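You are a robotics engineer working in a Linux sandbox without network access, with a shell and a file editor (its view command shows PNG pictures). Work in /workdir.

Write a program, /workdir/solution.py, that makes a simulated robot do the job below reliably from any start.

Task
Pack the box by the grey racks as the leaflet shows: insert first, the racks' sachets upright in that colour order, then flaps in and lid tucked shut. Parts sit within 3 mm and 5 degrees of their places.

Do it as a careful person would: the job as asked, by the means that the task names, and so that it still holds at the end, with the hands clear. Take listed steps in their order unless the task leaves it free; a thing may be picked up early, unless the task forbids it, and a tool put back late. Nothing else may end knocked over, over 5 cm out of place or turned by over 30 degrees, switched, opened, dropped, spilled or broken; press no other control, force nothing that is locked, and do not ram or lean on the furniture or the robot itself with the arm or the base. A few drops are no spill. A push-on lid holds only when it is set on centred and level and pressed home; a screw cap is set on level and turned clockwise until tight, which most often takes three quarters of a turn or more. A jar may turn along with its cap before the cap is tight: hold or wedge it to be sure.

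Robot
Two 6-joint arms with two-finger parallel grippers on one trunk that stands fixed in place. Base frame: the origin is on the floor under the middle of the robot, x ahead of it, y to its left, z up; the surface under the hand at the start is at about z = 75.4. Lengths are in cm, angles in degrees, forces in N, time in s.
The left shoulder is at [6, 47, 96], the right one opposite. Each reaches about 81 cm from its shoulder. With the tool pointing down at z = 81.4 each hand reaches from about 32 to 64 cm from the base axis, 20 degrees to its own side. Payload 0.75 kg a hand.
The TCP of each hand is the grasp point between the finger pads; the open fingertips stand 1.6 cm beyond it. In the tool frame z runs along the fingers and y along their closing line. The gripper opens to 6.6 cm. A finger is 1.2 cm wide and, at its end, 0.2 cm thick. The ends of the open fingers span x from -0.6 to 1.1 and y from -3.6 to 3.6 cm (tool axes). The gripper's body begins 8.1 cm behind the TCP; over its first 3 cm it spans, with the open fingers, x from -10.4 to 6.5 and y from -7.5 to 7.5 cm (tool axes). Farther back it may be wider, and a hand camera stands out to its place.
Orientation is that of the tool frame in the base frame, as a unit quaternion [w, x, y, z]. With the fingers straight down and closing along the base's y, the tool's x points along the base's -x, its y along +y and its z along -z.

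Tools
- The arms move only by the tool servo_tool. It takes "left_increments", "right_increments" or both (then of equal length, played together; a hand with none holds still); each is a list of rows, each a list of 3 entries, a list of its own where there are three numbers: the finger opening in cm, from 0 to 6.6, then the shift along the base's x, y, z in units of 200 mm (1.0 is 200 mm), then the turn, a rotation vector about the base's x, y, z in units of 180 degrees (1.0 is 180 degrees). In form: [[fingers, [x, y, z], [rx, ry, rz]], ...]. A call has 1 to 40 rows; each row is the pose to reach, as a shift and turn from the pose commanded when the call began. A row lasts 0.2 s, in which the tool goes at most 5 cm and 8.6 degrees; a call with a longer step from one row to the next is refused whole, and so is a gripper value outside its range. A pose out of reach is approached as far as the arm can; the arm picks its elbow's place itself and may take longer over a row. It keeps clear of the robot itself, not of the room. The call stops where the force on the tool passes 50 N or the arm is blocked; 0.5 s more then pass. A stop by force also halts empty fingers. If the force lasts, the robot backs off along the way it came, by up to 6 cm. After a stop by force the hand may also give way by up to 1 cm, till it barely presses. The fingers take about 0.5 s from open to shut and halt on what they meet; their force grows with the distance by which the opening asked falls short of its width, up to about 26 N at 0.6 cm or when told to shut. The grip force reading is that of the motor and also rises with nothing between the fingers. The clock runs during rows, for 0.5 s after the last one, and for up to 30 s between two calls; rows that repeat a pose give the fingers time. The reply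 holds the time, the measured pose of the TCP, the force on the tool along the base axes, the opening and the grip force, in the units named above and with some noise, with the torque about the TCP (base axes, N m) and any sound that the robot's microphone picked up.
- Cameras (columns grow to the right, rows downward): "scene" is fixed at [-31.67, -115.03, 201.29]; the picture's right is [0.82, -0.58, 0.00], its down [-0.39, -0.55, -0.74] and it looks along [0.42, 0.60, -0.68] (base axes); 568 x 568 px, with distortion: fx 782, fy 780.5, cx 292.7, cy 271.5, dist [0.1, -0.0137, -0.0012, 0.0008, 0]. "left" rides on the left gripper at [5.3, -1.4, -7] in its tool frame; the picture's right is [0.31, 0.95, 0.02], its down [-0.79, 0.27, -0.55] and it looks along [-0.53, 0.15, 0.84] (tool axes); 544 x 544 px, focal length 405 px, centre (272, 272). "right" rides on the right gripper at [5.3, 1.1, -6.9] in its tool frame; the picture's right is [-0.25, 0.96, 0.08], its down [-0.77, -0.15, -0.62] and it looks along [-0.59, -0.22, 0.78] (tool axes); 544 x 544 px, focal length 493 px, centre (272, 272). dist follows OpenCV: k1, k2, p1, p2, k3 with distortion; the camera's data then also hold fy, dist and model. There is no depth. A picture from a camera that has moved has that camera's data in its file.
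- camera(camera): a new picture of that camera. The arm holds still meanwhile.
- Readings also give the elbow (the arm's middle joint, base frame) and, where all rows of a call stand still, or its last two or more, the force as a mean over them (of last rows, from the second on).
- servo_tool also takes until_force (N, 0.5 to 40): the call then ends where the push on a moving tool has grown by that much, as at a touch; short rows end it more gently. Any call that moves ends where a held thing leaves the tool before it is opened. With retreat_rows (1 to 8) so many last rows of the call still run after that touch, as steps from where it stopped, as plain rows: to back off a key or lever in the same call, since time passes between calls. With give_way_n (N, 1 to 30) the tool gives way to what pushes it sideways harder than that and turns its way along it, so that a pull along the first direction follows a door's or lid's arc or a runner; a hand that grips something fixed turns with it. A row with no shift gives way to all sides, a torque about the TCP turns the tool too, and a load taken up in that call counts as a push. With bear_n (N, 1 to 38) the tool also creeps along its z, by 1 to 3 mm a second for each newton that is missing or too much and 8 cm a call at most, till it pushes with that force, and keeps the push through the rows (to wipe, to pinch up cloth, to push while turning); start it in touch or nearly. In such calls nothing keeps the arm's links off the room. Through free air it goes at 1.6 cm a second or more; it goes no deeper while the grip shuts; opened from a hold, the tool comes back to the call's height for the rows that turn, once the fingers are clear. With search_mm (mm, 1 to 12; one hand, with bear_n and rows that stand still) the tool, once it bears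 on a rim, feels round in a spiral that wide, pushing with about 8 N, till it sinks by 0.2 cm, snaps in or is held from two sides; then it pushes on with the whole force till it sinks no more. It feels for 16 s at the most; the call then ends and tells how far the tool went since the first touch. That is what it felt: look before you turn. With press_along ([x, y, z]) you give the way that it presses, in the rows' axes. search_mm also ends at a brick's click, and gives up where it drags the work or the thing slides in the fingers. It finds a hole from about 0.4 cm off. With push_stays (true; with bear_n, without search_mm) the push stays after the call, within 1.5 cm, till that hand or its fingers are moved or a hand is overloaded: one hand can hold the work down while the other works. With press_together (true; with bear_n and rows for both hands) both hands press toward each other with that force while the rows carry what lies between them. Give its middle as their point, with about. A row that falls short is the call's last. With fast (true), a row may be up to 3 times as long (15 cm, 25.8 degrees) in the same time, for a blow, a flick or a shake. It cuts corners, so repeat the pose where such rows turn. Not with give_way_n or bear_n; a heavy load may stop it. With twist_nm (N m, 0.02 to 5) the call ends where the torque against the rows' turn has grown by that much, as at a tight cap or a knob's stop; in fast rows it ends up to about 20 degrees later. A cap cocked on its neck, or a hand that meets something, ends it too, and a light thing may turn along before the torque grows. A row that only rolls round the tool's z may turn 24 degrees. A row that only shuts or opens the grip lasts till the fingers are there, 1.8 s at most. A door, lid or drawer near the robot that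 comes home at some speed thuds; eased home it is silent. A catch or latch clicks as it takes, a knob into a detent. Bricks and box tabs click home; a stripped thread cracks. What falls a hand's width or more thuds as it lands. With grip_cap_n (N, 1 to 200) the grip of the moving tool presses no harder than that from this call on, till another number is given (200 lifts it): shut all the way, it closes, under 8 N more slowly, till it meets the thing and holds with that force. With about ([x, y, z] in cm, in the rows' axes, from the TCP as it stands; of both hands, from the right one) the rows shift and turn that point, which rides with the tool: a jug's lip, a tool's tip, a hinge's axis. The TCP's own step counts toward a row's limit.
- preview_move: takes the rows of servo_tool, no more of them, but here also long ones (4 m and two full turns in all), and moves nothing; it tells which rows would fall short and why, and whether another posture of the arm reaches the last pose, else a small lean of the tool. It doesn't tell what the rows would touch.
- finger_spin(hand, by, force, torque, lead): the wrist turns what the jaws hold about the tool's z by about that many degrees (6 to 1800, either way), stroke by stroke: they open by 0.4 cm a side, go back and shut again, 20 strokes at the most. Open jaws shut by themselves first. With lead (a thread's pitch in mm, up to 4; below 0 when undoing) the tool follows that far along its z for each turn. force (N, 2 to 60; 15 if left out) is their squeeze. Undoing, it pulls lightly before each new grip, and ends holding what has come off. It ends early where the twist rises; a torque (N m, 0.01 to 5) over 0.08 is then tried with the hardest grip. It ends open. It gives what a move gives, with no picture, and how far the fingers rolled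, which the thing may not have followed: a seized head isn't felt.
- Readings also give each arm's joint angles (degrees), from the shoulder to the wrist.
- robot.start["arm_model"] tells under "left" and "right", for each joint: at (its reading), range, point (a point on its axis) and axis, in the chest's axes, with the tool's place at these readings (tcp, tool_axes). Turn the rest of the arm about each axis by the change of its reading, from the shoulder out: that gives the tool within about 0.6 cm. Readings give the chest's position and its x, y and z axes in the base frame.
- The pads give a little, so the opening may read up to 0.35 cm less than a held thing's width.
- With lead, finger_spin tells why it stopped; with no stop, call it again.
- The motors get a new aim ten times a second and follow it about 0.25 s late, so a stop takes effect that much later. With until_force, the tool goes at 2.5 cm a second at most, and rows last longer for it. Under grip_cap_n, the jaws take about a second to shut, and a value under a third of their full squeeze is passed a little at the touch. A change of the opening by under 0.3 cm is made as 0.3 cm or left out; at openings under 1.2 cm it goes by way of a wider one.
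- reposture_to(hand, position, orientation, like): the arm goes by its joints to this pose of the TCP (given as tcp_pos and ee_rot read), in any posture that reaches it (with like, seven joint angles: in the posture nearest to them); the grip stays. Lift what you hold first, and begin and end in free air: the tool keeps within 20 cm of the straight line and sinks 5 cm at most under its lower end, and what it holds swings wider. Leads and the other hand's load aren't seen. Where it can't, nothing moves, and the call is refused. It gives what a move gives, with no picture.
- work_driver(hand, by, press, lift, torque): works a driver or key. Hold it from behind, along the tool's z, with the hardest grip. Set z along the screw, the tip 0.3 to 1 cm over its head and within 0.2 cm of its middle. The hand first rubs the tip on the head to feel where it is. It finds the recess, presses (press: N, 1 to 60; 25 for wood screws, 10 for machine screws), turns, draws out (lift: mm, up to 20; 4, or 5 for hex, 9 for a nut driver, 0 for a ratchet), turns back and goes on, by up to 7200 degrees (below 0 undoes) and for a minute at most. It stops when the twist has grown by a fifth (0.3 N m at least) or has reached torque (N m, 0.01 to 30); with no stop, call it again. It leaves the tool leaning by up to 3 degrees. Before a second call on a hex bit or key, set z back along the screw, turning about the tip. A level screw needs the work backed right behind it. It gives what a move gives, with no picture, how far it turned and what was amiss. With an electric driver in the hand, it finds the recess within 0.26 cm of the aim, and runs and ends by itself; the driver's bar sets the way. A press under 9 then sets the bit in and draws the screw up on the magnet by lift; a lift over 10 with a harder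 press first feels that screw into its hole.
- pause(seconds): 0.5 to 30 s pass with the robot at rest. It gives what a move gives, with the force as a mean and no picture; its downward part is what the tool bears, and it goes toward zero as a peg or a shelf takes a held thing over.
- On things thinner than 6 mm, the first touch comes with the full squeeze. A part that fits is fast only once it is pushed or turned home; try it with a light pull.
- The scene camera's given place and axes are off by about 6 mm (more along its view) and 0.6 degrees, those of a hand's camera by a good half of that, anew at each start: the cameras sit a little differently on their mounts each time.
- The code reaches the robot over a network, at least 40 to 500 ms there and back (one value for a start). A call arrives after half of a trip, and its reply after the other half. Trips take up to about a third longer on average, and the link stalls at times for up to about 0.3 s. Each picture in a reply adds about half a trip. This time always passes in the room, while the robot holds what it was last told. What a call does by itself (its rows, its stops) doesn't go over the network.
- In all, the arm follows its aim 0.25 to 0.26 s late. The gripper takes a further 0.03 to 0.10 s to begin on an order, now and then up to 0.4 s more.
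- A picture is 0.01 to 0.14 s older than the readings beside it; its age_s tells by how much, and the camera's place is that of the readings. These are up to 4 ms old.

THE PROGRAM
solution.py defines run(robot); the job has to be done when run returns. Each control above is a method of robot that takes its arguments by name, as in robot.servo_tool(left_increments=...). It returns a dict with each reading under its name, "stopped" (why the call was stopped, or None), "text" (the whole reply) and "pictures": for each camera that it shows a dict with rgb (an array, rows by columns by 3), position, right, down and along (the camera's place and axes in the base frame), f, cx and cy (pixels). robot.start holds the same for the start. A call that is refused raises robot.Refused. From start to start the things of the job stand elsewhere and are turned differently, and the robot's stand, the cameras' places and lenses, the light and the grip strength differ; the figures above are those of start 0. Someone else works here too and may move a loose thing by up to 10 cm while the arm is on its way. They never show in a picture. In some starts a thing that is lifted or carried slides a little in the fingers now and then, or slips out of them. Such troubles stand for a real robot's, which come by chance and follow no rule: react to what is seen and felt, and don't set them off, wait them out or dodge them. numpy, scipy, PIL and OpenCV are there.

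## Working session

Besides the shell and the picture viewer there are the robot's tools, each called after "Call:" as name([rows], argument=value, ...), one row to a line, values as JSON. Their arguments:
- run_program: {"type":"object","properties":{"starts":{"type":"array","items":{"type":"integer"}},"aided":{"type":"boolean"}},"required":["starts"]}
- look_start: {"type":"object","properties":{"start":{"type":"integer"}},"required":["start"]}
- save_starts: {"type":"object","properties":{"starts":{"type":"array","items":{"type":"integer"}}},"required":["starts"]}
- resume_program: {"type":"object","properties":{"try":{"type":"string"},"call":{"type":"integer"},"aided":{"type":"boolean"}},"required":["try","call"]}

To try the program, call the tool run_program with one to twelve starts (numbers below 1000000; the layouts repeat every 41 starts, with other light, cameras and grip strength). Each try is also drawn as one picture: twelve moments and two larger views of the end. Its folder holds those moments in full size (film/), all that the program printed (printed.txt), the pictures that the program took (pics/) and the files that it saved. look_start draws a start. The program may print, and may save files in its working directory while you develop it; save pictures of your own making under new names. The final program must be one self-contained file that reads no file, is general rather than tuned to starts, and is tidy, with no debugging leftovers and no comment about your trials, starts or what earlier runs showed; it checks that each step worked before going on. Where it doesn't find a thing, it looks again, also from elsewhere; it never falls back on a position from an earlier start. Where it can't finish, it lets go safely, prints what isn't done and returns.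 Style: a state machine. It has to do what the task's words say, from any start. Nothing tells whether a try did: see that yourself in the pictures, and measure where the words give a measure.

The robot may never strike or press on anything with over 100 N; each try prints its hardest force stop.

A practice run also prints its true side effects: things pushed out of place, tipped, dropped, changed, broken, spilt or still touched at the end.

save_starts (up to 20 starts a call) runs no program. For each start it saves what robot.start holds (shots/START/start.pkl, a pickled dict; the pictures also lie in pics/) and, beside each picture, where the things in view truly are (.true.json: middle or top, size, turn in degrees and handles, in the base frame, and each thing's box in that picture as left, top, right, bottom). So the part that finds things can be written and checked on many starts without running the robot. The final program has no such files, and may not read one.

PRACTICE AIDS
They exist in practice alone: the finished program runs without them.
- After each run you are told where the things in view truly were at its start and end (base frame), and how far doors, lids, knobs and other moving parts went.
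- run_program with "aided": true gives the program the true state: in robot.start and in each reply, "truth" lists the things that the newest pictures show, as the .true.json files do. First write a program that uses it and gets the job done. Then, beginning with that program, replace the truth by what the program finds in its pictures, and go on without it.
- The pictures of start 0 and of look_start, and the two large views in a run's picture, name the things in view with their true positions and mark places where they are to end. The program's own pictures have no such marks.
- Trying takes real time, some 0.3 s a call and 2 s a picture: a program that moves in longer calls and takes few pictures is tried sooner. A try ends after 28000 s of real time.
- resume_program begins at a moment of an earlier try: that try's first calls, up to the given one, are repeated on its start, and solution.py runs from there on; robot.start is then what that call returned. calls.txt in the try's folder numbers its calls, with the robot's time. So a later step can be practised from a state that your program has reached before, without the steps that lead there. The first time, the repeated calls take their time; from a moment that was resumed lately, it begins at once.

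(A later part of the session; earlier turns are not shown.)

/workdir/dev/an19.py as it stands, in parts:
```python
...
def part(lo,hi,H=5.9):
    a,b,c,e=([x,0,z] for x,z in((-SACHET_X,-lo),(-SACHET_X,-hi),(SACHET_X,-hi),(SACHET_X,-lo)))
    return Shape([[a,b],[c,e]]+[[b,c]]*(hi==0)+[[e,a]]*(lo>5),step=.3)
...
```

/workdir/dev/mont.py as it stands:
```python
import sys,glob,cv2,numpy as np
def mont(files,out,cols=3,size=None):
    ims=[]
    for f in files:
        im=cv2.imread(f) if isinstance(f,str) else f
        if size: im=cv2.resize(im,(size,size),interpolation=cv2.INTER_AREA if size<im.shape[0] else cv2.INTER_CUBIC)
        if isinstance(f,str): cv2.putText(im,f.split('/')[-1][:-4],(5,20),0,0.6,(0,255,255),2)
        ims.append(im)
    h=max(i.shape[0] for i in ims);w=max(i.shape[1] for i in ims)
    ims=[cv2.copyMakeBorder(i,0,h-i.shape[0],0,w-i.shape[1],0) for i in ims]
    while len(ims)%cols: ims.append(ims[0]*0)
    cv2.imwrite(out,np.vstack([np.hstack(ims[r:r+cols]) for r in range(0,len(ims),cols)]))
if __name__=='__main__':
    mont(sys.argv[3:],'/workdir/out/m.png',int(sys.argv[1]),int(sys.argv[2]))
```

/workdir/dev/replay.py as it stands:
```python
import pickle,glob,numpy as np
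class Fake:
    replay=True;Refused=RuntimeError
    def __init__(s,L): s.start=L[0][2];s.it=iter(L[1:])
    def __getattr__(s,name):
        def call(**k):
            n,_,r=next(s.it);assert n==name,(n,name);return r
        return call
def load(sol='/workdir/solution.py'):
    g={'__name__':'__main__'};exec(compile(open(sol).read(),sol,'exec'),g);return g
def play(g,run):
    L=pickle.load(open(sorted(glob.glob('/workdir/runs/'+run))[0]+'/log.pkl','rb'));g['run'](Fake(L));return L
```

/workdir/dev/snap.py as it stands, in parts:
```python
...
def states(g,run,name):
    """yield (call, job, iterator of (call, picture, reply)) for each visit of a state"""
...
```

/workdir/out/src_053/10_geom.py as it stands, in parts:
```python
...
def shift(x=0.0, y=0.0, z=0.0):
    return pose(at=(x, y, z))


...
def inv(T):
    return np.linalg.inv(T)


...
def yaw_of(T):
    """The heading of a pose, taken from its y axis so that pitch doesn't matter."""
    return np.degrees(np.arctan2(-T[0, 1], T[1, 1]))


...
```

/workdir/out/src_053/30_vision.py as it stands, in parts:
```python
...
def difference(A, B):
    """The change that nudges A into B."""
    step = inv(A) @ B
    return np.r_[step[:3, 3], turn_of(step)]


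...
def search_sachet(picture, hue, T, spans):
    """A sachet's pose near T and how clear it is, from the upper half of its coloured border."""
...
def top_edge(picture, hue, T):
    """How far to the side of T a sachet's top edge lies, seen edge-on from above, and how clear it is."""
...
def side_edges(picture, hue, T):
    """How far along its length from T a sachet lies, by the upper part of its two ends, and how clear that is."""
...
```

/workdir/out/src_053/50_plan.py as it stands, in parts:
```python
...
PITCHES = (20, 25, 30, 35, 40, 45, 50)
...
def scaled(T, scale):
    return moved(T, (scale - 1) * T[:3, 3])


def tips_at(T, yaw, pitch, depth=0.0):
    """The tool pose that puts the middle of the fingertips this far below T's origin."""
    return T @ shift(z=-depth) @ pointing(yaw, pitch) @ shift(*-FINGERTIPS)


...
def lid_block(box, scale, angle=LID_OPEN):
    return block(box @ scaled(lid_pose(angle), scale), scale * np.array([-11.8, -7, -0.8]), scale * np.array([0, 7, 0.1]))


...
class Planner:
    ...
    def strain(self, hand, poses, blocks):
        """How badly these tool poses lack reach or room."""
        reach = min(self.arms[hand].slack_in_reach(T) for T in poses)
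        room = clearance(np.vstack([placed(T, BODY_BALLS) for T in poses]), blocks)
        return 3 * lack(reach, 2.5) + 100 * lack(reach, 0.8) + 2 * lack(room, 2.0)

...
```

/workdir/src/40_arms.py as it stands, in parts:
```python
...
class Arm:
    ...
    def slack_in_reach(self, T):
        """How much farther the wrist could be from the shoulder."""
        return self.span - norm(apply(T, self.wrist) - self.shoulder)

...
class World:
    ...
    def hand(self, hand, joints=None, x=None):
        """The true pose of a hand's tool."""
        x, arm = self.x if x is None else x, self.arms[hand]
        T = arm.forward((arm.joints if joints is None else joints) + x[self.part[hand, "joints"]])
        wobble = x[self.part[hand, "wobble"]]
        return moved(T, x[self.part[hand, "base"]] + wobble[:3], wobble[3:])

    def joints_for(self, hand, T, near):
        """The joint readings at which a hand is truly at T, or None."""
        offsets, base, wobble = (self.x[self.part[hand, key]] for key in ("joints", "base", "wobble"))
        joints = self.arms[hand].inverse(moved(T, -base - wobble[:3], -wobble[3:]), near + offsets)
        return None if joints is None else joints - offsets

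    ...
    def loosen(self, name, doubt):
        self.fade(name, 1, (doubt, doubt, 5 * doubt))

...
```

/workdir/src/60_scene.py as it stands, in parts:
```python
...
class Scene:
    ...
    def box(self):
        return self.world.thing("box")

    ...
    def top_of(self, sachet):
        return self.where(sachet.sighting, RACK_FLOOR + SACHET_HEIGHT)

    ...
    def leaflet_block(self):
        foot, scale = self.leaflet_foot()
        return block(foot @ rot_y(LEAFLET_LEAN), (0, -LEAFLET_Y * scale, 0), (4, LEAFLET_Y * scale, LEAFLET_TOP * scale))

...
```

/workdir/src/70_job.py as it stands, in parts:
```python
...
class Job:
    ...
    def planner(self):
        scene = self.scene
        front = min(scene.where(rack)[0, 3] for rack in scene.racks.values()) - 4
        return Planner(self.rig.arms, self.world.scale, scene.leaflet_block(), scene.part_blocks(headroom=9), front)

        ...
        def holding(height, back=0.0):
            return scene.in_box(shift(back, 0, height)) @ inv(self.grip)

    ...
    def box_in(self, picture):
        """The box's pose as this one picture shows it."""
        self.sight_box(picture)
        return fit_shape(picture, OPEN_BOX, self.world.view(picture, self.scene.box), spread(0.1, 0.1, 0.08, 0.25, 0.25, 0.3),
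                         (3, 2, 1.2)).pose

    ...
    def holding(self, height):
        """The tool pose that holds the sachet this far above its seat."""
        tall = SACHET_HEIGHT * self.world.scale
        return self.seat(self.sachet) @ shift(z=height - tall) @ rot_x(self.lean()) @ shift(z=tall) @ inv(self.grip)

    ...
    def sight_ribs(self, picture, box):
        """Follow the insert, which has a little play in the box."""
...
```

```bash
cd /workdir && awk '/^class Picture/,/^def fit_shape/' src/30_vision.py | head -75; awk '/^def patch_score/,0' src/30_vision.py
```

```text
class Picture:
    """A hand camera's picture, with the joint readings at which it was taken."""

    def __init__(self, raw, hand, joints):
        self.hand, self.joints = hand, joints
        self.rgb = cv2.GaussianBlur(np.asarray(raw["rgb"], np.float32), (0, 0), 0.8)
        self.log = np.log(self.rgb + 60)
        self.focal = raw["f"]
        self.centre = np.array([raw["cx"], raw["cy"]]) - 0.5
        self.free = np.ones(self.rgb.shape[:2], np.uint8)

    def project(self, points):
        """Pixels of points that are given in the camera's axes."""
        return self.centre + self.focal * points[..., :2] / np.maximum(points[..., 2:], 0.3)

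    def cover(self, points, margin=6):
        """Ignore what lies behind the convex body with these corners."""
        hull = cv2.convexHull(np.rint(self.project(points)).astype(np.int32))
        cv2.fillConvexPoly(self.free, hull, 0)
        cv2.polylines(self.free, [hull], True, 0, 2 * margin)

    def without(self, *bodies):
        picture = copy.copy(self)
        picture.free = self.free.copy()
        for points in bodies:
            picture.cover(points)
        return picture

    def at(self, image, uv):
        rows, columns = self.free.shape
        return image[np.rint(uv[..., 1]).astype(int).clip(0, rows - 1),
                     np.rint(uv[..., 0]).astype(int).clip(0, columns - 1)]

    def shows(self, uv):
        within = (uv > 3).all(-1) & (uv < np.array(self.free.shape[::-1]) - 4).all(-1)
        return within & (self.at(self.free, uv) > 0)

    def outline(self, shape, T):
        """Which of a shape's edge points are in view, their pixels and their normals."""
        points = apply(T, shape.points)
        uv = self.project(points)
        seen = self.shows(uv) & (points[:, 2] > 1)
        seen[seen] = ~shape.hides(shape.points[seen], inv(T)[:3, 3])
        tangent = unit(self.project(apply(T, (shape.points + 0.01 * shape.along)[seen])) - uv[seen])
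        return seen, uv[seen], tangent[:, ::-1] * [1, -1]

    def edges_near(self, uv, normal, reach, length, darker=False):
        """Offsets and weights of the edges that cross each normal within reach."""
        steps = np.arange(-reach - 2.0, reach + 3)
        line = uv[:, None] + normal[:, None] * steps[:, None]
        profile = 0
        for aside in np.linspace(-length, length, 5):
            grid = (line + aside * (normal[:, ::-1] * [-1, 1])[:, None]).astype(np.float32)
            profile = profile + cv2.remap(self.log, grid, None, cv2.INTER_LINEAR, borderMode=cv2.BORDER_REPLICATE) / 5
        change = profile[:, 2:] - profile[:, :-2]
        strength = norm(change) / np.sqrt(3)
        if darker:
            strength *= change.sum(-1) < 0
        before, here, after = strength[:, :-2], strength[:, 1:-1], strength[:, 2:]
        peak = (here > before) & (here >= after) & self.shows(line[:, 2:-2])
        offset = steps[2:-2] + peak * 0.5 * (before - after) / np.minimum(before - 2 * here + after, -1e-6)
        return offset, peak * here ** 3 / (here ** 3 + 0.025 ** 3) * (1 + 4 * np.minimum(here, 0.25))

    @cached_property
    def lines(self):
        """For each of eight directions, how clearly an edge that runs that way passes near each pixel."""
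        dx, dy = (cv2.Sobel(self.log, -1, *order, scale=0.25) for order in ((1, 0), (0, 1)))
        maps = []
        for angle in np.arange(8) * np.pi / 8:
            c, s = float(np.cos(angle)), float(np.sin(angle))
            end = np.rint([5 * c, 5 * s]).astype(int)
            kernel = cv2.line(np.zeros((11, 11), np.float32), (5 - end).tolist(), (5 + end).tolist(), 1)
            across = norm(cv2.filter2D(c * dy - s * dx, -1, kernel / kernel.sum()))
            along = cv2.filter2D(norm(c * dx + s * dy), -1, kernel / kernel.sum())
            clear = np.maximum(across - 1.5 * along, 0) * self.free
def patch_score(picture, probes):
    """A score for scan: the weighted means of images at sets of points."""
    def score(T, offsets):
        total = 0
        for image, points, weight in probes:
            uv = picture.project(apply(T, points) + offsets)
            total = total + weight * (picture.at(image, uv) * picture.shows(uv)).mean(1)
        return total
    return score


def search_rack(picture, T, spans, slots=range(5)):
    """A rack: coloured sachets in these slots between dark blocks, on a light table."""
    tops = lattice(np.linspace(-3, 3, 4), RACK_PITCH * (2 - np.array(slots)), 6.4)
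    body = np.vstack([lattice([-2, 0, 2], RACK_PITCH * np.arange(-1.5, 2), 2.9), lattice(-3.3, np.arange(-7, 8, 2), 0.5)])
    around = np.vstack([lattice(-5.2, np.arange(-7, 8, 2), 0), lattice([-3, 0, 3], [-9.3, 9.3], 0),
                        lattice(8, RACK_PITCH * np.arange(-1.5, 2), 0)])
    score = patch_score(picture, [(cv2.dilate(picture.vivid, np.ones((5, 5))), tops, 0.4), (picture.dark, body, 0.3),
                                  (ramp(picture.hsv[..., 2], 0.4, 0.6) * (1 - picture.vivid), around, 0.3)])
    changes, scores = scan(score, T, spans, 0.6, 5)
    return nudged(T, changes[0]), scores[0]


def search_sachet(picture, hue, T, spans):
    """A sachet's pose near T and how clear it is, from the upper half of its coloured border."""
    sides = [(lattice(np.linspace(-4.4, 4.4, 23), 0, 0), (1, 0, 0), (0, 0, 1))]
    sides += [(lattice(end * SACHET_X, 0, -np.arange(0.3, 3.2, 0.3)), (0, 0, 1), (end, 0, 0)) for end in (1, -1)]
    tint, spans = picture.tint(hue), np.array(spans, float)
    for step, turn_step, margin in ((0.3, 4, 0.3), (0.08, 1, 0.14)):
        inner, outer = [], []
        for points, along, out in sides:
            across = unit(np.cross(along, points - inv(T)[:3, 3]))
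            across *= np.sign(across @ out)[:, None]
            inner.append(points - margin * np.array(out))
            outer.append(points + margin * (np.array(out) + across * (1 - across @ out)[:, None]))
        image = cv2.GaussianBlur(tint, (0, 0), 0.3 * margin * picture.focal / norm(T[:3, 3]))
        score = patch_score(picture, [(image, np.vstack(inner), 1), (image, np.vstack(outer), -0.8)])
        changes, scores = scan(score, T, spans, step, turn_step)
        T, spans = nudged(T, changes[0]), np.minimum(spans, [0.32] * 3 + [3] * 3)
    return T, scores[0]


def fit_sachet(picture, hue, expected, cov, start):
    """Fit a sachet's outline to those edges alone at which its colour ends."""
    toned = copy.copy(picture)
    toned.log = np.dstack([picture.tone(hue, start) * (-0.3 if inv(start)[1, 3] > 0 else 0.3)] * 3)
    return fit_shape(toned, SACHET, expected, cov, (12, 8, 5, 3, 2.5), start, darker=True)


def top_edge(picture, hue, T):
    """How far to the side of T a sachet's top edge lies, seen edge-on from above, and how clear it is."""
    image = cv2.GaussianBlur(picture.tint(hue), (0, 0), 0.05 * picture.focal / norm(T[:3, 3]))
    xs = np.linspace(-3.6, 4.2, 40)
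    score = patch_score(picture, [(image, lattice(xs, [-0.06, 0.06], -0.2), 1), (image, lattice(xs, [-0.3, 0.3], -0.2), -0.7)])
    changes, scores = scan(score, T @ shift(y=-0.6), (0, 1.25, 0, 0, 0, 3), 0.02, 1)
    return changes[0][1] - 0.6, scores[0]


def side_edges(picture, hue, T):
    """How far along its length from T a sachet lies, by the upper part of its two ends, and how clear that is."""
    image = picture.tone(hue, T)
    inner, outer = (lattice(np.outer([1, -1], SACHET_X + side * np.array([0.05, 0.1, 0.15])).ravel(), 0,
                            np.linspace(-1, -0.25, 10)) for side in (-1, 1))
    changes, scores = scan(patch_score(picture, [(image, inner, 1), (image, outer, -1)]), T, (0.55, 0, 0, 0, 0, 0), 0.02, 1)
    return changes[0][0], scores[0]


def hue_at(picture, points):
    """The mean hue of the coloured ones among these points (camera axes), and how coloured they are."""
    uv = picture.project(points)
    hue, saturation, value = picture.at(picture.hsv, uv).T
    mean = np.mean(picture.shows(uv) * saturation ** 3 * np.minimum(value, 0.5) * np.exp(1j * np.radians(hue)))
    return np.degrees(np.angle(mean)), abs(mean)


def name_colours(hues, each):
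    """Share the colours out among these hues, so many of each."""
    names = list(HUES) * each
    cost = np.square(wrap(np.array(hues)[:, None] - [HUES[name] for name in names]))
    return [names[i] for i in linear_sum_assignment(cost)[1]]


def icon_hue(picture, points):
    """The hue of a small coloured mark that lies among these points (camera axes) on a pale ground."""
    pixels = picture.at(picture.rgb, picture.project(points)) / picture.white
    chroma = np.log(pixels + 0.1) - np.log(pixels + 0.1).mean(1, keepdims=True)
    mark = pixels[np.argsort(norm(chroma - np.median(chroma, axis=0)))[-len(points) // 25:]].mean(0)
    mark /= np.median(pixels, axis=0) ** 0.75
    return cv2.cvtColor(mark[None, None], cv2.COLOR_RGB2HSV)[0, 0, 0]
```

```bash
cd /workdir && cat dev/an23.py; cat dev/snap.py; ls runs 2>/dev/null | tail -5; ls
```

```text
from snap import *
from mont import mont
g=load();globals().update({k:v for k,v in g.items() if not k.startswith('__')})
ims=[];D=[]
for s in (82,86,90):
  for c,job,pics in states(g,f'054_start{s}','check_sachet'):
    try:
        sc,w,sa=job.scene,job.world,job.sachet;w.loosen('box',.1)
        i,p0,r=next(pics);b0=job.box_in(p0);job.sight_ribs(p0,b0)
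        seat=scaled(inv(sc.box)@job.seat(sa),1/w.scale);across,edge=top_edge(p0,sa.hue,b0@seat)
        i,p,r=next(pics);box=job.box_in(p)
    except (Trouble,StopIteration): continue
    t=g['_true_sachets']().get(sa.slot)
    if t is None: continue
    T,border=search_sachet(p,sa.hue,box@seat@shift(y=across),(0,0,.5,0,2,0))
    if s==86 and i in (166,198,380):
        uv=p.project(apply(T@shift(t[0]),[[4.62,0,-.6],[-4.62,0,-.6]]));tone=p.tone(sa.hue,T);cx,cy=np.rint(uv.mean(0)).astype(int)
        for im in ((p.rgb[...,::-1]*2).clip(0,255),np.dstack([tone*400]*3).clip(0,255)):
            im=np.ascontiguousarray(im,np.uint8)
            for u in uv: cv2.circle(im,tuple(np.rint(u).astype(int).tolist()),2,(0,255,0),-1)
            ims.append(cv2.resize(im[max(cy-60,0):cy+60,cx-140:cx+140][::-1,::-1],(700,300)))
cv2.imwrite('/workdir/out/m.png',np.vstack([np.hstack(ims[i:i+2]) for i in (0,2,4)]))
import sys,io,pickle,glob,numpy as np
sys.path.insert(0,'/workdir/dev')
from replay import load
np.set_printoptions(precision=2,suppress=True,linewidth=200)
class F:
    Refused=RuntimeError
    def __init__(s,L): s.start=L[0][2]
    def camera(s,camera): return s.reply
def states(g,run,name):
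    """yield (call, job, iterator of (call, picture, reply)) for each visit of a state"""
    d=sorted(glob.glob('/workdir/runs/'+run))[0];L=pickle.load(open(d+'/log.pkl','rb'));S=pickle.load(open(d+'/snaps.pkl','rb'));ks=sorted(S)
    for c,e in zip(ks,ks[1:]+[len(L)-1]):
        if S[c][0]!=name: continue
        f=F(L);g['_REC']=g['_Rec'](f);job=g['_U'](io.BytesIO(S[c][1])).load()
        def pics():
            for i in range(c+1,e+1):
                n,k,r=L[i]
                if n=='servo_tool' and 'refused' not in r:
                    for h,a in job.rig.arms.items():
                        b=a.joints;a.read(r);job.world.hand_went(h,np.abs(a.joints-b).max())
                elif n=='camera': f.reply=r;yield i,job.scene.look(k['camera']),r
        yield c,job,pics()
053_start94
053_start97
054_start82
054_start86
054_start90
dev
out
pics
runs
shots
solution.py
src
start0
```

```bash
cd /workdir/dev && cat > an24.py <<'E'
from snap import *
g=load();globals().update({k:v for k,v in g.items() if not k.startswith('__')})
D=[]
for s in (82,86,90):
  for c,job,pics in states(g,f'054_start{s}','check_sachet'):
    try:
        sc,w,sa=job.scene,job.world,job.sachet;w.loosen('box',.1)
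        i,p0,r=next(pics);b0=job.box_in(p0);job.sight_ribs(p0,b0)
        seat=scaled(inv(sc.box)@job.seat(sa),1/w.scale);across,edge=top_edge(p0,sa.hue,b0@seat)
        i,p,r=next(pics);box=job.box_in(p)
    except (Trouble,StopIteration): continue
    t=g['_true_sachets']().get(sa.slot)
    if t is None: continue
    T0=box@seat@shift(y=across)
    T,border=search_sachet(p,sa.hue,T0,(0,0,.5,0,2,0))
    a=side_edges(p,sa.hue,T);b=side_edges(p,sa.hue,T0)
    print(s,i,sa.slot,sa.hand[0],'true',np.round(t[:3],2),'old %.2f %.2f new %.2f %.2f'%(*a,*b),'border %.2f'%border,difference(T0,T)[[2,4]])
    D.append((t[0],a[0],b[0]))
D=np.array(D);print((D[:,1:]-D[:,:1]).mean(0),(D[:,1:]-D[:,:1]).std(0))
E
python3 an24.py; sed -n 1,12p ../src/30_vision.py >/dev/null; awk '/def tint/,/^@dataclass|^class Fit|^def /' ../src/30_vision.py | head -40
```

```text
82 108 0 l true [ 0.   -0.05  3.32] old -0.22 0.23 new -0.16 0.26 border 0.57 [-0.09 -4.  ]
82 137 1 r true [-0.08 -0.07  3.32] old -0.02 0.11 new -0.04 0.12 border 0.42 [-0.17  0.  ]
82 165 2 l true [ 0.05 -0.09  3.32] old -0.10 0.32 new -0.10 0.33 border 0.63 [-0.08 -0.  ]
82 193 3 r true [ 0.07 -0.11  3.32] old 0.24 0.07 new 0.26 0.08 border 0.41 [-0.34 -3.  ]
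82 223 4 r true [-0.01 -0.04  3.32] old 0.14 0.11 new 0.10 0.12 border 0.35 [-0.01  4.  ]
86 129 0 l true [ 0.03 -0.05  3.21] old -0.16 0.23 new -0.16 0.24 border 0.56 [-0.09  0.  ]
86 166 1 r true [-0.4  -0.16  3.21] old 0.47 0.21 new -0.26 0.37 border 0.57 [0.82 4.  ]
86 198 1 r true [ 0.11 -0.04  3.21] old -0.51 0.22 new 0.16 0.40 border 0.63 [ 0.82 -4.  ]
86 226 2 l true [ 0.06 -0.12  3.21] old -0.10 0.28 new -0.04 0.31 border 0.71 [-0. -4.]
86 257 3 r true [ 0.13 -0.12  3.21] old 0.04 0.23 new 0.12 0.40 border 0.61 [ 0.58 -4.  ]
86 286 4 l true [ 0.1  -0.11  3.21] old -0.22 0.08 new -0.10 0.09 border 0.51 [-0.01 -4.  ]
86 317 5 r true [-0.05 -0.17  3.21] old -0.02 0.27 new -0.02 0.27 border 0.64 [-0.09  2.  ]
86 346 6 l true [-0.05  0.04  3.21] old -0.20 0.17 new -0.16 0.18 border 0.36 [-0.08 -4.  ]
86 380 7 r true [ 0.1  -0.08  3.21] old -0.45 0.27 new 0.10 0.38 border 0.55 [ 0.82 -4.  ]
86 405 7 r true [-0.02 -0.16  3.21] old 0.02 0.35 new 0.00 0.37 border 0.58 [-0.17  2.  ]
90 109 0 l true [ 0.01 -0.06  3.35] old 0.06 0.25 new 0.08 0.26 border 0.70 [ 0. -1.]
90 139 1 l true [-0.08 -0.08  3.35] old -0.08 0.26 new -0.06 0.26 border 0.74 [-0. -1.]
90 169 2 l true [-0.06 -0.1   3.35] old -0.04 0.31 new -0.04 0.31 border 0.77 [0. 0.]
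90 197 3 r true [-0.15 -0.13  3.35] old 0.04 0.29 new 0.02 0.29 border 0.69 [-0.01  1.  ]
90 225 4 l true [-0.14 -0.05  3.35] old -0.12 0.22 new -0.12 0.22 border 0.65 [0. 0.]
90 253 5 r true [-0.13 -0.06  3.35] old 0.06 0.09 new 0.02 0.11 border 0.35 [-0.25  3.  ]
90 282 6 l true [-0.02 -0.07  3.35] old -0.02 0.26 new -0.06 0.29 border 0.76 [-0.08  1.  ]
90 310 7 r true [-0.1  -0.1   3.35] old 0.08 0.07 new 0.02 0.14 border 0.27 [-0.25  4.  ]
90 338 8 r true [-0.19 -0.12  3.35] old -0.06 0.06 new -0.04 0.06 border 0.21 [-0.16 -2.  ]
90 379 9 r true [ 0.12 -0.02  3.35] old -0.55 0.01 new 0.04 0.02 border 0.17 [-0.08  4.  ]
[-0.04  0.01] [0.3  0.11]
    def tint(self, hue):
        return self.vivid * ramp(np.abs(wrap(self.hsv[..., 0] - hue)), *hue_tolerance(hue))


def ramp(x, zero, one):
```

```bash
cd /workdir && for r in 054_start82 054_start86 054_start90; do grep -A1 -E "^ *[0-9]* *held" runs/$r/notes.txt | grep -v '^--' | awk 'NR>5' | cut -c1-95 | paste - - | cut -c1-170 | sed -n 1,60p | awk 'NR%1==0' | head -14; echo; done; sed -n 1,75p src/40_arms.py
```

```text
# ---------------------------------------------------------------- the robot

class Trouble(Exception):
    """A step did not work."""


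class Arm:
    """One arm's kinematics, its readings and the play that friction gives its joints."""

    JOINTS = [0, 1, 3, 4, 5, 6]

    def __init__(self, start, hand):
        model = start["arm_model"][hand]
        chest = pose(Rotation.from_matrix(np.transpose(start["chest axes"])).as_rotvec(degrees=True),
                     start["chest position"])
        self.hand = hand
        self.home = np.array(model["at"])[self.JOINTS]
        self.range = np.array(model["range"])[self.JOINTS]
        self.points = apply(chest, model["point"])[self.JOINTS]
        self.axes = unit(np.array(model["axis"])[self.JOINTS] @ chest[:3, :3].T)
        self.tool = chest @ pose(Rotation.from_matrix(np.transpose(model["tool_axes"])).as_rotvec(degrees=True),
                                 model["tcp"])
        self.shoulder, elbow, wrist = self.points[[1, 2, 4]]
        self.span = norm(elbow - self.shoulder) + norm(wrist - elbow)
        self.wrist = apply(inv(self.tool), wrist)
        self.lead = np.zeros(6)
        self.opening = float(np.clip(start[hand + "_gripper_width"], 0, 6.6))
        self.mount = None
        self.read(start)

    def read(self, reply):
        """Take the joint angles from a reply, sharpened by the finer reading of the tool's pose."""
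        joints = np.array(reply[self.hand + "_joint angles"])[self.JOINTS]
        T, J = self.forward(joints, slopes=True)
        weights = np.array([50, 50, 50, 8, 8, 8])
        A = np.vstack([J * weights[:, None], 20 * np.eye(6)])
        b = np.r_[np.concatenate(gap(T, read_pose(reply, self.hand))) * weights, np.zeros(6)]
        self.joints = joints + np.linalg.lstsq(A, b, rcond=None)[0]
        self.width = reply[self.hand + "_gripper_width"]
        self.squeezes = reply[self.hand + "_grip_force"] > 2 and self.width > 0.03
        self.reading = read_pose(reply, self.hand)

    def forward(self, joints, slopes=False):
        T, axes, points = np.eye(4), [], []
        for axis, point, angle in zip(self.axes, self.points, joints - self.home):
            axes.append(T[:3, :3] @ axis)
            points.append(apply(T, point))
            link = pose(axis * angle)
            link[:3, 3] = point - link[:3, :3] @ point
            T = T @ link
        T = T @ self.tool
        if not slopes:
            return T
        return T, np.hstack([np.radians(np.cross(axes, T[:3, 3] - points)), axes]).T

    def inverse(self, goal, joints):
        """The joint angles near the given ones that reach the goal, or None."""
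        weights = np.array([1, 1, 1, 0.3, 0.3, 0.3])
        for _ in range(40):
            T, J = self.forward(joints, slopes=True)
            error, J = np.concatenate(gap(T, goal)) * weights, J * weights[:, None]
            if norm(error) < 0.003:
                return joints
            step = np.linalg.solve(J.T @ J + 1e-5 * np.eye(6), J.T @ error)
            joints = np.clip(joints + step * min(1, 15 / np.abs(step).max()), self.range[:, 0] + 3, self.range[:, 1] - 3)
        return None

    def slack_in_reach(self, T):
        """How much farther the wrist could be from the shoulder."""
        return self.span - norm(apply(T, self.wrist) - self.shoulder)

    def play(self, T):
        """How far each joint's aim must lead before it moves; the shoulder's grows with its load."""
        out = norm((apply(T, self.wrist) - self.shoulder)[:2])
```

```bash
cd /workdir && grep -h held runs/054_start90/notes.txt | head -8 | cut -c1-150; cat > dev/an25.py <<'E'
import re,glob,numpy as np
np.set_printoptions(precision=2,suppress=True,linewidth=200)
for f in sorted(glob.glob('/workdir/runs/05[34]_*/notes.txt')+glob.glob('/workdir/runs/046_*/notes.txt')):
    rows=[];st=None
    for l in open(f):
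        if '==' in l: st=l;k=0
        if 'held' in l and 'set_sachet' in st and 'STOP' not in l and 'TEXT' not in l:
            v=[float(x) for x in re.findall(r'-?\d+\.?\d*',l.split('held')[1])]
            if len(v)==8: rows.append([k]+v);k+=1
    if not rows: continue
    R=np.array(rows)
    print(f.split('/')[-2],len(R))
    for k in (0,1):
        A=R[R[:,0]==k]
        if len(A): print('  ',k,'supp',np.sort(A[:,2])[:4],'max|chg|',np.abs(A[:,3:]).max(0))
E
python3 dev/an25.py
```

```text
[64 117s]   held left 0.83 [ 0.01 -0.01 -0.03  0.01 -0.6  -0.01]
[65 117s]   held right 0.86 [-0.14 -0.02 -0.08  0.15 -0.22 -0.21]
[67 119s]   held left 0.84 [ 0.15  0.01  0.08 -0.2   0.13  0.16]
[68 119s]   held right 0.87 [-0.07 -0.01  0.02  0.02  0.44  0.05]
[95 164s]   held 0.68 0.85 [-0.   -0.07 -0.16  6.22 -0.26  3.76]
[97 167s]   held 0.82 0.84 [ 0.1   0.09 -0.02  0.01  0.03 -0.1 ]
[124 212s]   held 0.74 0.85 [-0.03 -0.07 -0.19  5.31  0.4   1.73]
[126 215s]   held 0.84 0.85 [ 0.12  0.13 -0.06  0.08  0.06 -0.04]
053_start100 2
   0 supp [0.82] max|chg| [0.2  0.04 0.17 0.24 0.02 5.03]
   1 supp [0.84] max|chg| [0.04 0.05 0.05 0.17 0.38 0.52]
053_start82 2
   0 supp [0.78] max|chg| [0.02 0.02 0.16 1.29 0.67 5.85]
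   1 supp [0.8] max|chg| [0.09 0.11 0.04 0.06 0.16 0.08]
053_start85 2
   0 supp [0.85] max|chg| [0.04 0.09 0.05 5.35 0.06 0.82]
   1 supp [0.84] max|chg| [0.06 0.   0.03 0.03 0.51 0.14]
053_start86 2
   0 supp [0.82] max|chg| [0.02 0.01 0.16 2.5  0.67 7.47]
   1 supp [0.85] max|chg| [0.07 0.08 0.07 0.47 0.16 0.43]
053_start89 2
   0 supp [0.86] max|chg| [0.11 0.02 0.15 2.72 0.73 0.91]
   1 supp [0.85] max|chg| [0.13 0.15 0.07 0.2  0.01 0.14]
053_start94 2
   0 supp [0.84] max|chg| [0.04 0.02 0.07 0.61 0.21 6.07]
   1 supp [0.85] max|chg| [0.04 0.03 0.03 0.15 0.38 0.27]
053_start97 2
   0 supp [0.84] max|chg| [0.02 0.07 0.28 6.14 0.21 2.02]
   1 supp [0.85] max|chg| [0.01 0.02 0.07 0.4  0.36 0.38]
054_start82 16
   0 supp [0.46 0.67 0.68 0.69] max|chg| [ 2.09  0.27  0.29 11.4   1.93  6.52]
   1 supp [0.56 0.79 0.81 0.83] max|chg| [0.36 0.09 0.09 0.78 1.38 6.91]
054_start86 22
   0 supp [0.78 0.79 0.79 0.81] max|chg| [ 0.82  0.16  0.62  4.98  3.72 11.44]
   1 supp [0.77 0.78 0.79 0.82] max|chg| [0.18 0.2  0.28 0.43 1.68 0.9 ]
054_start90 21
   0 supp [0.81 0.82 0.83 0.84] max|chg| [ 0.29  0.07  0.32  6.22 10.05  3.76]
   1 supp [0.83 0.83 0.84 0.84] max|chg| [0.23 0.25 0.14 0.85 0.39 0.73]
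```

```bash
cd /workdir && sed -n 75,307p src/40_arms.py
```

```text
        out = norm((apply(T, self.wrist) - self.shoulder)[:2])
        return np.array([0.07, max(0.4, 0.0235 * out), 0.35, 0.15, 0.15, 0.05])

    def aims(self, path):
        """Aims that lead each joint through the path of joint angles in spite of its play and its lag."""
        at, lead, step, aims = self.joints, self.lead, np.zeros(6), []
        for joints in path:
            if ((np.abs(step) > 2) & (step * (joints - at) < 0)).any():
                aims += [at + lead] * 2
            step = joints - at
            goes = (np.abs(step) > 0.08) | (step * lead > 1e-4)
            lead = np.where(goes, np.sign(step) * self.play(self.forward(joints)), lead)
            if not aims and np.abs(lead - self.lead).max() > 0.5:
                aims.append(at + lead)
            at = np.where(goes, joints, at)
            aims.append(at + lead)
        return aims, lead


class World:
    """A Kalman filter over the arms' errors, the table's height, the scale and the things' places."""

    WOBBLE = np.array([0.07, 0.07, 0.05, 0.2, 0.2, 0.2])
    THINGS = ("box", "insert")

    def __init__(self, arms):
        self.arms = arms
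        priors = {"table": ([75.2], [1.0]), "scale": ([1.0], [0.025])}
        for hand in HANDS:
            priors[hand, "joints"] = np.zeros(6), [0.6, 1.0, 1.2, 1.5, 2.5, 3.5]
            priors[hand, "base"] = np.zeros(3), [0.3, 0.3, 0.3]
            priors[hand, "wobble"] = np.zeros(6), self.WOBBLE
        for name in self.THINGS:
            priors[name] = np.zeros(3), [1, 1, 1]
        ends = np.cumsum([len(mean) for mean, _ in priors.values()])
        self.part = {key: slice(end - len(priors[key][0]), end) for key, end in zip(priors, ends)}
        self.x = np.concatenate([mean for mean, _ in priors.values()])
        self.P = spread(*np.concatenate([sigma for _, sigma in priors.values()]))

    @property
    def scale(self):
        return self.x[self.part["scale"]][0]

    @property
    def table(self):
        return self.x[self.part["table"]][0]

    def thing(self, name, x=None):
        x = self.x if x is None else x
        px, py, yaw = x[self.part[name]]
        return pose((0, 0, yaw), (px, py, x[self.part["table"]][0]))

    def hand(self, hand, joints=None, x=None):
        """The true pose of a hand's tool."""
        x, arm = self.x if x is None else x, self.arms[hand]
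        T = arm.forward((arm.joints if joints is None else joints) + x[self.part[hand, "joints"]])
        wobble = x[self.part[hand, "wobble"]]
        return moved(T, x[self.part[hand, "base"]] + wobble[:3], wobble[3:])

    def joints_for(self, hand, T, near):
        """The joint readings at which a hand is truly at T, or None."""
        offsets, base, wobble = (self.x[self.part[hand, key]] for key in ("joints", "base", "wobble"))
        joints = self.arms[hand].inverse(moved(T, -base - wobble[:3], -wobble[3:]), near + offsets)
        return None if joints is None else joints - offsets

    def camera(self, picture, x=None):
        return self.hand(picture.hand, picture.joints, x) @ self.arms[picture.hand].mount

    def view(self, picture, T, x=None):
        """The pose T in a picture's camera axes, in nominal lengths."""
        x = self.x if x is None else x
        seen = inv(self.camera(picture, x)) @ T
        seen[:3, 3] /= x[self.part["scale"]][0]
        return seen

    def unview(self, picture, seen):
        T = seen.copy()
        T[:3, 3] *= self.scale
        return self.camera(picture) @ T

    def fade(self, key, keep, sigmas):
        part = self.part[key]
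        self.P[part, :] *= keep
        self.P[:, part] *= keep
        self.P[part, part] += spread(*sigmas)

    def hand_went(self, hand, distance):
        keep = np.exp(-distance / 25)
        self.x[self.part[hand, "wobble"]] *= keep
        self.fade((hand, "wobble"), keep, self.WOBBLE * np.sqrt(1 - keep ** 2))

    def put(self, name, T, doubt):
        """Take a thing to be about at T, whatever was known of it."""
        self.x[self.part[name]] = T[0, 3], T[1, 3], yaw_of(T)
        self.fade(name, 0, (doubt, doubt, 5 * doubt))

    def loosen(self, name, doubt):
        self.fade(name, 1, (doubt, doubt, 5 * doubt))

    def expect(self, name, picture):
        """A thing's expected pose in a picture, its slopes by the state and its covariance."""
        expected = self.view(picture, self.thing(name))
        A = np.zeros((6, len(self.x)))
        for key in ("table", "scale", name, *((picture.hand, k) for k in ("joints", "base", "wobble"))):
            for i in range(len(self.x))[self.part[key]]:
                x = self.x.copy()
                x[i] += 1e-3
                A[:, i] = difference(expected, self.view(picture, self.thing(name, x), x)) / 1e-3
        return expected, A, A @ self.P @ A.T + spread(0.03, 0.03, 0.04, 0.2, 0.2, 0.1)

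    def measure(self, name, picture, shape, least=0.6, widths=(8, 5, 3, 2, 1.2), start=None):
        """Fit a thing in a picture and learn from it if the fit is good. Gives the fit, or None."""
        expected, A, cov = self.expect(name, picture)
        fit = fit_shape(picture, shape, expected, cov, widths, start)
        if fit.support < least or fit.change @ np.linalg.solve(cov, fit.change) > 60:
            return None
        gain = self.P @ A.T @ np.linalg.inv(cov)
        self.x += gain @ fit.change
        self.P -= gain @ (cov - fit.cov) @ gain.T
        self.P = (self.P + self.P.T) / 2
        return fit


class Rig:
    """Moves the hands to true poses and takes their pictures."""

    def __init__(self, robot):
        self.robot = robot
        self.arms = {hand: Arm(robot.start, hand) for hand in HANDS}
        self.world = World(self.arms)

    def look(self, hand):
        arm = self.arms[hand]
        raw = self.robot.camera(camera=hand)["pictures"][hand]
        picture = Picture(raw, hand, arm.joints)
        if arm.mount is None:
            axes = Rotation.from_matrix(np.column_stack([raw["right"], raw["down"], raw["along"]]))
            given = inv(arm.reading) @ pose(axes.as_rotvec(degrees=True), raw["position"])
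            arm.mount = camera_on_hand(picture, given, arm.width)
            if arm.mount is None:
                raise Trouble(f"the {hand} camera doesn't show its fingers")
        for piece in FINGER_PIECES:
            for corners in both_sides([np.add(piece, [0, arm.width / 2, 0])]):
                picture.cover(apply(inv(arm.mount), corners))
        return picture

    def path(self, hand, poses, speed):
        """Joint angles, one set a row, along straight lines through the poses; None if out of reach."""
        here, joints, path = self.world.hand(hand), self.arms[hand].joints, []
        for goal in poses:
            by, turn = gap(here, goal)
            rows = int(np.ceil(max(norm(by) / (0.2 * speed), norm(turn) / min(7.0, 0.6 * speed + 1), 1e-6)))
            for part in np.arange(1, rows + 1) / rows:
                joints = self.world.joints_for(hand, moved(here, part * by, part * turn), joints)
                if joints is None:
                    return None
                path.append(joints)
            here = goal
        return path

    def go(self, hand, *poses, **how):
        return self.go_both({hand: poses}, **how)

    def go_both(self, routes, speed=16.0, opening=None, rest=1, touching=False, **options):
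        """Take each hand through its poses. Gives the reason if the robot stopped early."""
        aimed, leads, before = {}, {}, {}
        for hand, poses in routes.items():
            arm, path = self.arms[hand], self.path(hand, poses, speed)
            if path is None:
                raise Trouble(f"a place is out of the {hand} hand's reach")
            aims, leads[hand] = arm.aims(path)
            aimed[hand] = self.within_row_limits(arm, [arm.joints + arm.lead] + aims)
            before[hand] = arm.joints
            arm.opening = arm.opening if opening is None else float(opening)
        length = max(len(aims) for aims in aimed.values()) + rest
        stopped = None
        for first in range(0, length - 1, 40):
            rows = {}
            for hand, aims in aimed.items():
                arm = self.arms[hand]
                base, *goals = [arm.forward(aims[min(i, len(aims) - 1)]) for i in range(first, min(first + 41, length))]
                rows[hand + "_increments"] = [[arm.opening, (by / 20).tolist(), (turn / 180).tolist()]
                                              for by, turn in (gap(base, goal) for goal in goals)]
            reply = self.robot.servo_tool(**rows, **options)
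            for arm in self.arms.values():
                arm.read(reply)
            stopped = reply["stopped"] or ("a row fell short" if "hand out of reach" in reply["text"] else None)
            if stopped:
                break
        for hand, aims in aimed.items():
            arm = self.arms[hand]
            behind, play = aims[-1] - arm.joints, arm.play(arm.reading)
            went = arm.joints - before[hand]
            if stopped:
                arm.lead = np.zeros(6)
            elif touching:
                arm.lead = behind
            else:
                far, slid = np.ptp(aims, axis=0) > 2 * play + 0.5, np.abs(went) > 0.12
                arm.lead = np.select([far, slid], [leads[hand], np.sign(went) * play], behind).clip(-play, play)
            self.world.hand_went(hand, np.abs(went).max())
        return stopped

    @staticmethod
    def within_row_limits(arm, aims):
        out = aims[:1]
        for a, b in zip(aims, aims[1:]):
            by, turn = gap(arm.forward(a), arm.forward(b))
            out += list(np.linspace(a, b, int(max(norm(by) / 4.6, norm(turn) / 8.0, np.abs(b - a).max() / 15)) + 2)[1:])
        return out

    def move(self, hand, *poses, **how):
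        stopped = self.go(hand, *poses, **how)
        if stopped:
            raise Trouble(f"the {hand} hand was stopped: {stopped}")

    def lift(self, hand, height, **how):
        self.move(hand, moved(self.world.hand(hand), (0, 0, height)), **how)

    def settle(self, hand, goal, within):
        """Come down on the goal, and again from above until the hand is there: short steps are followed poorly."""
        for hops in range(8):
            self.move(hand, *[moved(goal, (0, 0, 1.4))] * (hops > 0), goal, speed=4.5, rest=0)
            error = apply(rot_z(-yaw_of(goal)), gap(goal, self.world.hand(hand))[0])
            note('  settle', hand[0], hops, error)  #D
            if (np.abs(error) < np.multiply(within, 1 + 0.12 * hops)).all():
                break

    def grip(self, hand, opening, **options):
        """Work the fingers with the arm at rest. Gives the opening that they reach."""
        self.go(hand, opening=opening, rest=3, touching=True, **options)
        return self.arms[hand].width
```

```bash
cd /workdir && awk -F'[[ ]' '$2>=405 && $2<=440' runs/054_start86/notes.txt | cut -c1-150 | head -40; grep -n plan runs/054_start86/notes.txt | head; cat > dev/an26.py <<'E'
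from snap import *
g=load();globals().update({k:v for k,v in g.items() if not k.startswith('__')})
for c,job,pics in states(g,'054_start86','set_sachet'):
    if c<400: continue
    sc,w,sa=job.scene,job.world,job.sachet;arm=job.rig.arms[job.hand]
    print(c,sa.slot,job.hand,job.pitch,sc.box[:3,3],yaw_of(sc.box))
    for h in (10.3,8.6,4,0):
        T=job.holding(h);print(h,arm.slack_in_reach(T),arm.slack_in_reach(tips_at(job.seat(sa),0,job.pitch,1.2-h)),w.joints_for(job.hand,T,arm.joints))
    print(w.x[w.part['left','joints']],w.x[w.part['left','base']],arm.range.T,difference(tips_at(job.seat(sa),0,job.pitch,1.2),job.holding(0)))
    for p in PITCHES: print(p,[round(arm.slack_in_reach(tips_at(job.seat(sa),0,p,d)),2) for d in (1,-9)], job.planner().strain('left',[tips_at(T,0,p,d) for T in (sc.top_of(sa),job.seat(sa)) for d in (1,-9)],[sc.leaflet_block(),lid_block(sc.box,w.scale)]))
    break
E
cd dev && python3 an26.py
```

```text
[405 666s]   measure box right 0.86 335 [-0.11  0.28 -0.08 -0.32 -0.17 -0.01] -> [46.75  3.28 10.58] z 74.92 k 0.957
[405 666s]   TOP 7 [ 0.02 -0.28] q [0.47 0.58 0.35] true [-0.02 -0.16  3.21 -6.67] ins [ 0.23 -0.04]
[405 666s] == take_sachet 8 left
[408 673s]   sight 0.51 [ 1.12  0.16  0.    0.    0.   -0.  ]
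[410 676s]   sight 0.34 [ 0.01 -0.22  0.    0.   -0.   -1.  ]
[413 684s]   settle l 0 [-0.03 -0.   -0.1 ]
[414 686s]   pitch 45 width 0.10
[416 690s] == set_sachet 8 left
[419 700s]   settle l 0 [-0.09 -0.17  1.64]
[420 701s]   settle l 1 [ 0.1   0.05 -0.22]
[421 701s]   measure box right 0.84 283 [ 0.16 -0.09  0.05  0.09  0.01 -0.16] -> [46.78  3.25 10.58] z 74.93 k 0.956
[421 701s]   held 0.40 0.78 [  0.41  -0.16  -0.52   0.88  -2.18 -11.44]
[421 701s]   HANG [-0.24 -0.22  0.36] bot [-0.33] top [-0.48 -0.21]
[423 704s]   measure box right 0.85 255 [ 0.01  0.02 -0.01 -0.27 -0.06 -0.12] -> [46.78  3.27 10.54] z 74.95 k 0.956
[423 704s]   held 0.63 0.77 [-0.17 -0.2   0.17  0.14  1.24  0.9 ]
[423 704s]   HANG [-0.03 -0.04  0.21] bot [-0.1] top [-0.23 -0.09]
[423 704s] TROUBLE a place is out of the left hand's reach
[423 704s] == recover 8 left
[428 715s]   measure box right 0.86 399 [-0.   -0.25  0.07 -0.09 -0.07 -0.26] -> [46.79  3.07 10.32] z 74.94 k 0.956
[429 718s] == place_box 8 left
[429 718s] == set_sachet 8 left
[430 723s] TROUBLE the left hand finds no way
[430 723s] == recover 8 left
[435 730s]   measure box right 0.86 399 [ 0.   -0.06  0.03 -0.03 -0.04  0.02] -> [46.78  3.03 10.34] z 74.94 k 0.956
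[436 733s] == place_box 8 left
[436 733s] == set_sachet 8 left
[437 737s] TROUBLE the left hand finds no way
[437 737s] == recover 8 left
39:[52 84s]   plan left [47.  3.] 10.00
416 8 left 45 [46.75  3.28 74.92] 10.57733369669051
10.3 1.6388868505945453 2.4755174113330796 [ 62.93  56.65  37.37 -46.37  75.6   79.39]
8.6 1.8843344203366925 2.7280412547948316 [ 62.94  57.25  39.46 -46.82  73.69  81.34]
4 2.3045554302498132 3.1640522116955125 [ 62.94  60.08  42.79 -48.13  69.38  85.93]
0 2.3762280347209597 3.245173778673326 [ 62.94  63.67  43.47 -49.27  66.46  89.25]
[-0.29 -0.06 -0.43  1.86  1.9  -0.01] [ 0.24  0.19 -0.37] [[-175. -104.    2. -175. -105. -175.]
 [ 175.   70.  178.  175.  126.  175.]] [ 0.03 -0.24  0.16 -1.8   0.09  1.12]
20 [np.float64(0.27), np.float64(-1.25)] 460.69983726505467
25 [np.float64(1.02), np.float64(-0.4)] 170.39452707183523
30 [np.float64(1.7), np.float64(0.4)] 29.44228083236917
35 [np.float64(2.3), np.float64(1.15)] 5.444064076622979
40 [np.float64(2.82), np.float64(1.85)] 1.2544099147140084
45 [np.float64(3.25), np.float64(2.49)] 0.00020575826627349447
50 [np.float64(3.58), np.float64(3.06)] 0.0
```

```bash
cd /workdir && cat dev/plantest.py; ls shots | wc -l; cat dev/ed.py
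```

```text
exec(open('/workdir/dev/lib.py').read())
from multiprocessing import Pool
import time
ORDER=['orange','yellow','green','red','purple']
def one(s):
    t0=time.time();T=truth(s);S=T['sachets']
    if len(S)<10: return None
    st=start(s);arms={h:Arm(st,h) for h in HANDS};b=T['box'];k=b['size'][0]/14;z=b['centre'][2]-3.3*k
    B=pose((0,0,b['yaw']+90),b['centre'][:2]+[z]);I=pose((0,0,wrap(T['insert']['yaw']+90+20,180)-20),T['insert']['centre'][:2]+[z])
    stand=[block(I,[-5,-6.8,0],[5,6.8,12])];moves=[('left',I@shift(z=2.7),shift(z=2.8))];used=set();R=[]
    for h,g in zip(HANDS,(S[:5],S[5:])):
        c=np.array([t['centre'] for t in g]);d=np.median(-np.diff(c,axis=0),0);Rk=pose((0,0,np.degrees(np.arctan2(-d[0],d[1]))),[*c.mean(0)[:2],z]);R.append(Rk)
        l=apply(inv(Rk),c);stand.append(block(Rk,[l[:,0].min()-4.7,-7.8*k,0],[l[:,0].max()+4.7,7.8*k,16]))
        for t,p in zip(g,l):
            slot=2*ORDER.index(NAME[t['name'].split()[0]]);slot+=slot in used;used.add(slot)
            moves.append((h,Rk@shift(p[0],p[1],6.7*k),scaled(box_seat(slot),k)))
    lf=T.get('leaflet') or (survey(s)[2]['leaflet'] if s in SURVEYED else None)
    Lf,kl=(pose((0,0,lf['yaw']+90),lf['centre'][:2]+[z])@shift(-lf['size'][1]/2),lf['size'][0]/42.4) if lf else (shift(*(R[1][:3,3]+[9,-11,0])),1)
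    leaf=block(Lf@rot_y(15),[0,-21.2*kl,0],[4,21.2*kl,30.6*kl])
    P=Planner(arms,k,leaf,stand,min(r[0,3] for r in R)-4)
    r=P.place_for(B,moves,HANDS,1);G=r[1][-1] if r else B
    pc=[P.pitch_for(h,a,G@t,G) for h,a,t in moves]
    sl=min(arms[h].slack_in_reach(tips_at(G@t,0,p[0],-9)) for (h,a,t),p in zip(moves,pc))
    return '%d (%.0f %.0f %.0f)>(%.0f %.0f %.0f) %s p%d c%.1f sl%.1f room%.1f slide%.1f'%(s,*B[:2,3],yaw_of(B),*G[:2,3],yaw_of(G),r and r[0][0],max(p[0] for p in pc),max(p[1] for p in pc),sl,clearance(placed(G,box_balls(k)),P.standing),P.slide(B,G,HANDS)[2] if r else 0)
print(*filter(None,Pool(2).map(one,range(40))),sep='\n')
40
def sub(f,a,b):
    f=_f(f);s=open(f).read();assert s.count(a)==1,(f,a,s.count(a));open(f,'w').write(s.replace(a,b))
def cut(f,a,z,b):
    f=_f(f);s=open(f).read();assert s.count(a)==1,(f,a,s.count(a));i=s.index(a);j=s.index(z,i) if z else len(s);open(f,'w').write(s[:i]+b+s[j:])
def _f(f):
    import glob;return glob.glob('/workdir/src/%d_*.py'%f)[0] if isinstance(f,int) else '/workdir/'+f
```

```bash
cd /workdir && time python3 dev/plantest.py | paste - - | column -t -s$'\t' | cut -c1-150
```

```text
bash: column: command not found

real	0m25.698s
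user	0m46.808s
sys	0m0.953s
```

```bash
cd /workdir && python3 dev/plantest.py > out/plan0.txt; sed 's/ room.*//' out/plan0.txt | paste - - 
```

```text
0 (42 -5 -6)>(36 0 -5) r p25 c0.2 sl2.3	1 (46 1 -13)>(40 -1 -0) l p25 c0.1 sl2.5
2 (44 -3 -0)>(37 -2 -10) r p25 c0.1 sl2.6	3 (47 8 16)>(40 10 25) l p45 c2.5 sl2.1
4 (51 3 24)>(47 3 10) l p45 c2.0 sl2.3	5 (39 9 -13)>(40 5 20) l p35 c0.7 sl2.4
6 (49 2 13)>(40 0 -0) l p40 c1.2 sl2.2	7 (46 1 -29)>(37 0 -0) l p25 c0.1 sl2.7
8 (43 -3 -11)>(42 -1 -5) r p25 c0.1 sl2.7	9 (44 9 -34)>(36 3 10) l p25 c0.1 sl2.4
10 (47 -2 -14)>(38 -4 -10) r p35 c0.7 sl2.7	11 (44 4 25)>(40 0 -0) l p30 c0.3 sl2.7
12 (50 10 -7)>(43 11 25) l p50 c7.0 sl1.3	13 (54 7 -28)>(44 8 25) l p45 c1.9 sl2.5
14 (38 -1 95)>(34 -3 -10) r p30 c0.3 sl2.8	15 (49 -7 -22)>(41 -8 -10) r p50 c4.9 sl1.7
16 (54 8 -7)>(43 5 15) l p40 c1.3 sl2.2	18 (47 1 74)>(44 0 -0) l p40 c1.2 sl2.8
19 (43 2 -36)>(43 3 10) l p40 c1.2 sl2.7	20 (48 2 -9)>(36 1 -0) l p25 c0.1 sl2.4
21 (54 -5 5)>(41 -2 -5) r p35 c0.7 sl2.3	22 (46 5 -13)>(40 2 10) l p30 c0.3 sl2.5
23 (50 -0 3)>(38 0 -5) r p30 c0.3 sl2.6	25 (40 1 -3)>(37 0 -0) l p25 c0.1 sl2.8
26 (46 -2 13)>(41 -2 -5) r p35 c0.8 sl2.4	28 (42 6 44)>(33 3 5) l p25 c0.1 sl2.5
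29 (43 2 -32)>(38 2 10) l p25 c0.1 sl2.5	30 (48 -3 13)>(39 -4 -5) r p30 c0.3 sl2.5
31 (38 4 -19)>(35 2 5) l p25 c0.1 sl2.6	32 (45 -2 -16)>(40 0 -0) r p30 c0.3 sl2.7
33 (50 11 12)>(42 6 25) l p35 c0.7 sl2.4	34 (44 -3 4)>(43 -1 -0) r p40 c1.5 sl2.2
35 (48 -4 11)>(38 -4 -10) r p40 c1.2 sl2.5	36 (52 -1 10)>(45 0 -0) r p50 c2.8 sl2.1
37 (50 2 -27)>(38 -3 -5) l p35 c0.7 sl2.6	38 (45 5 73)>(39 6 10) l p35 c0.7 sl2.5
39 (44 11 -2)>(39 11 25) l p50 c2.8 sl2.2	
```

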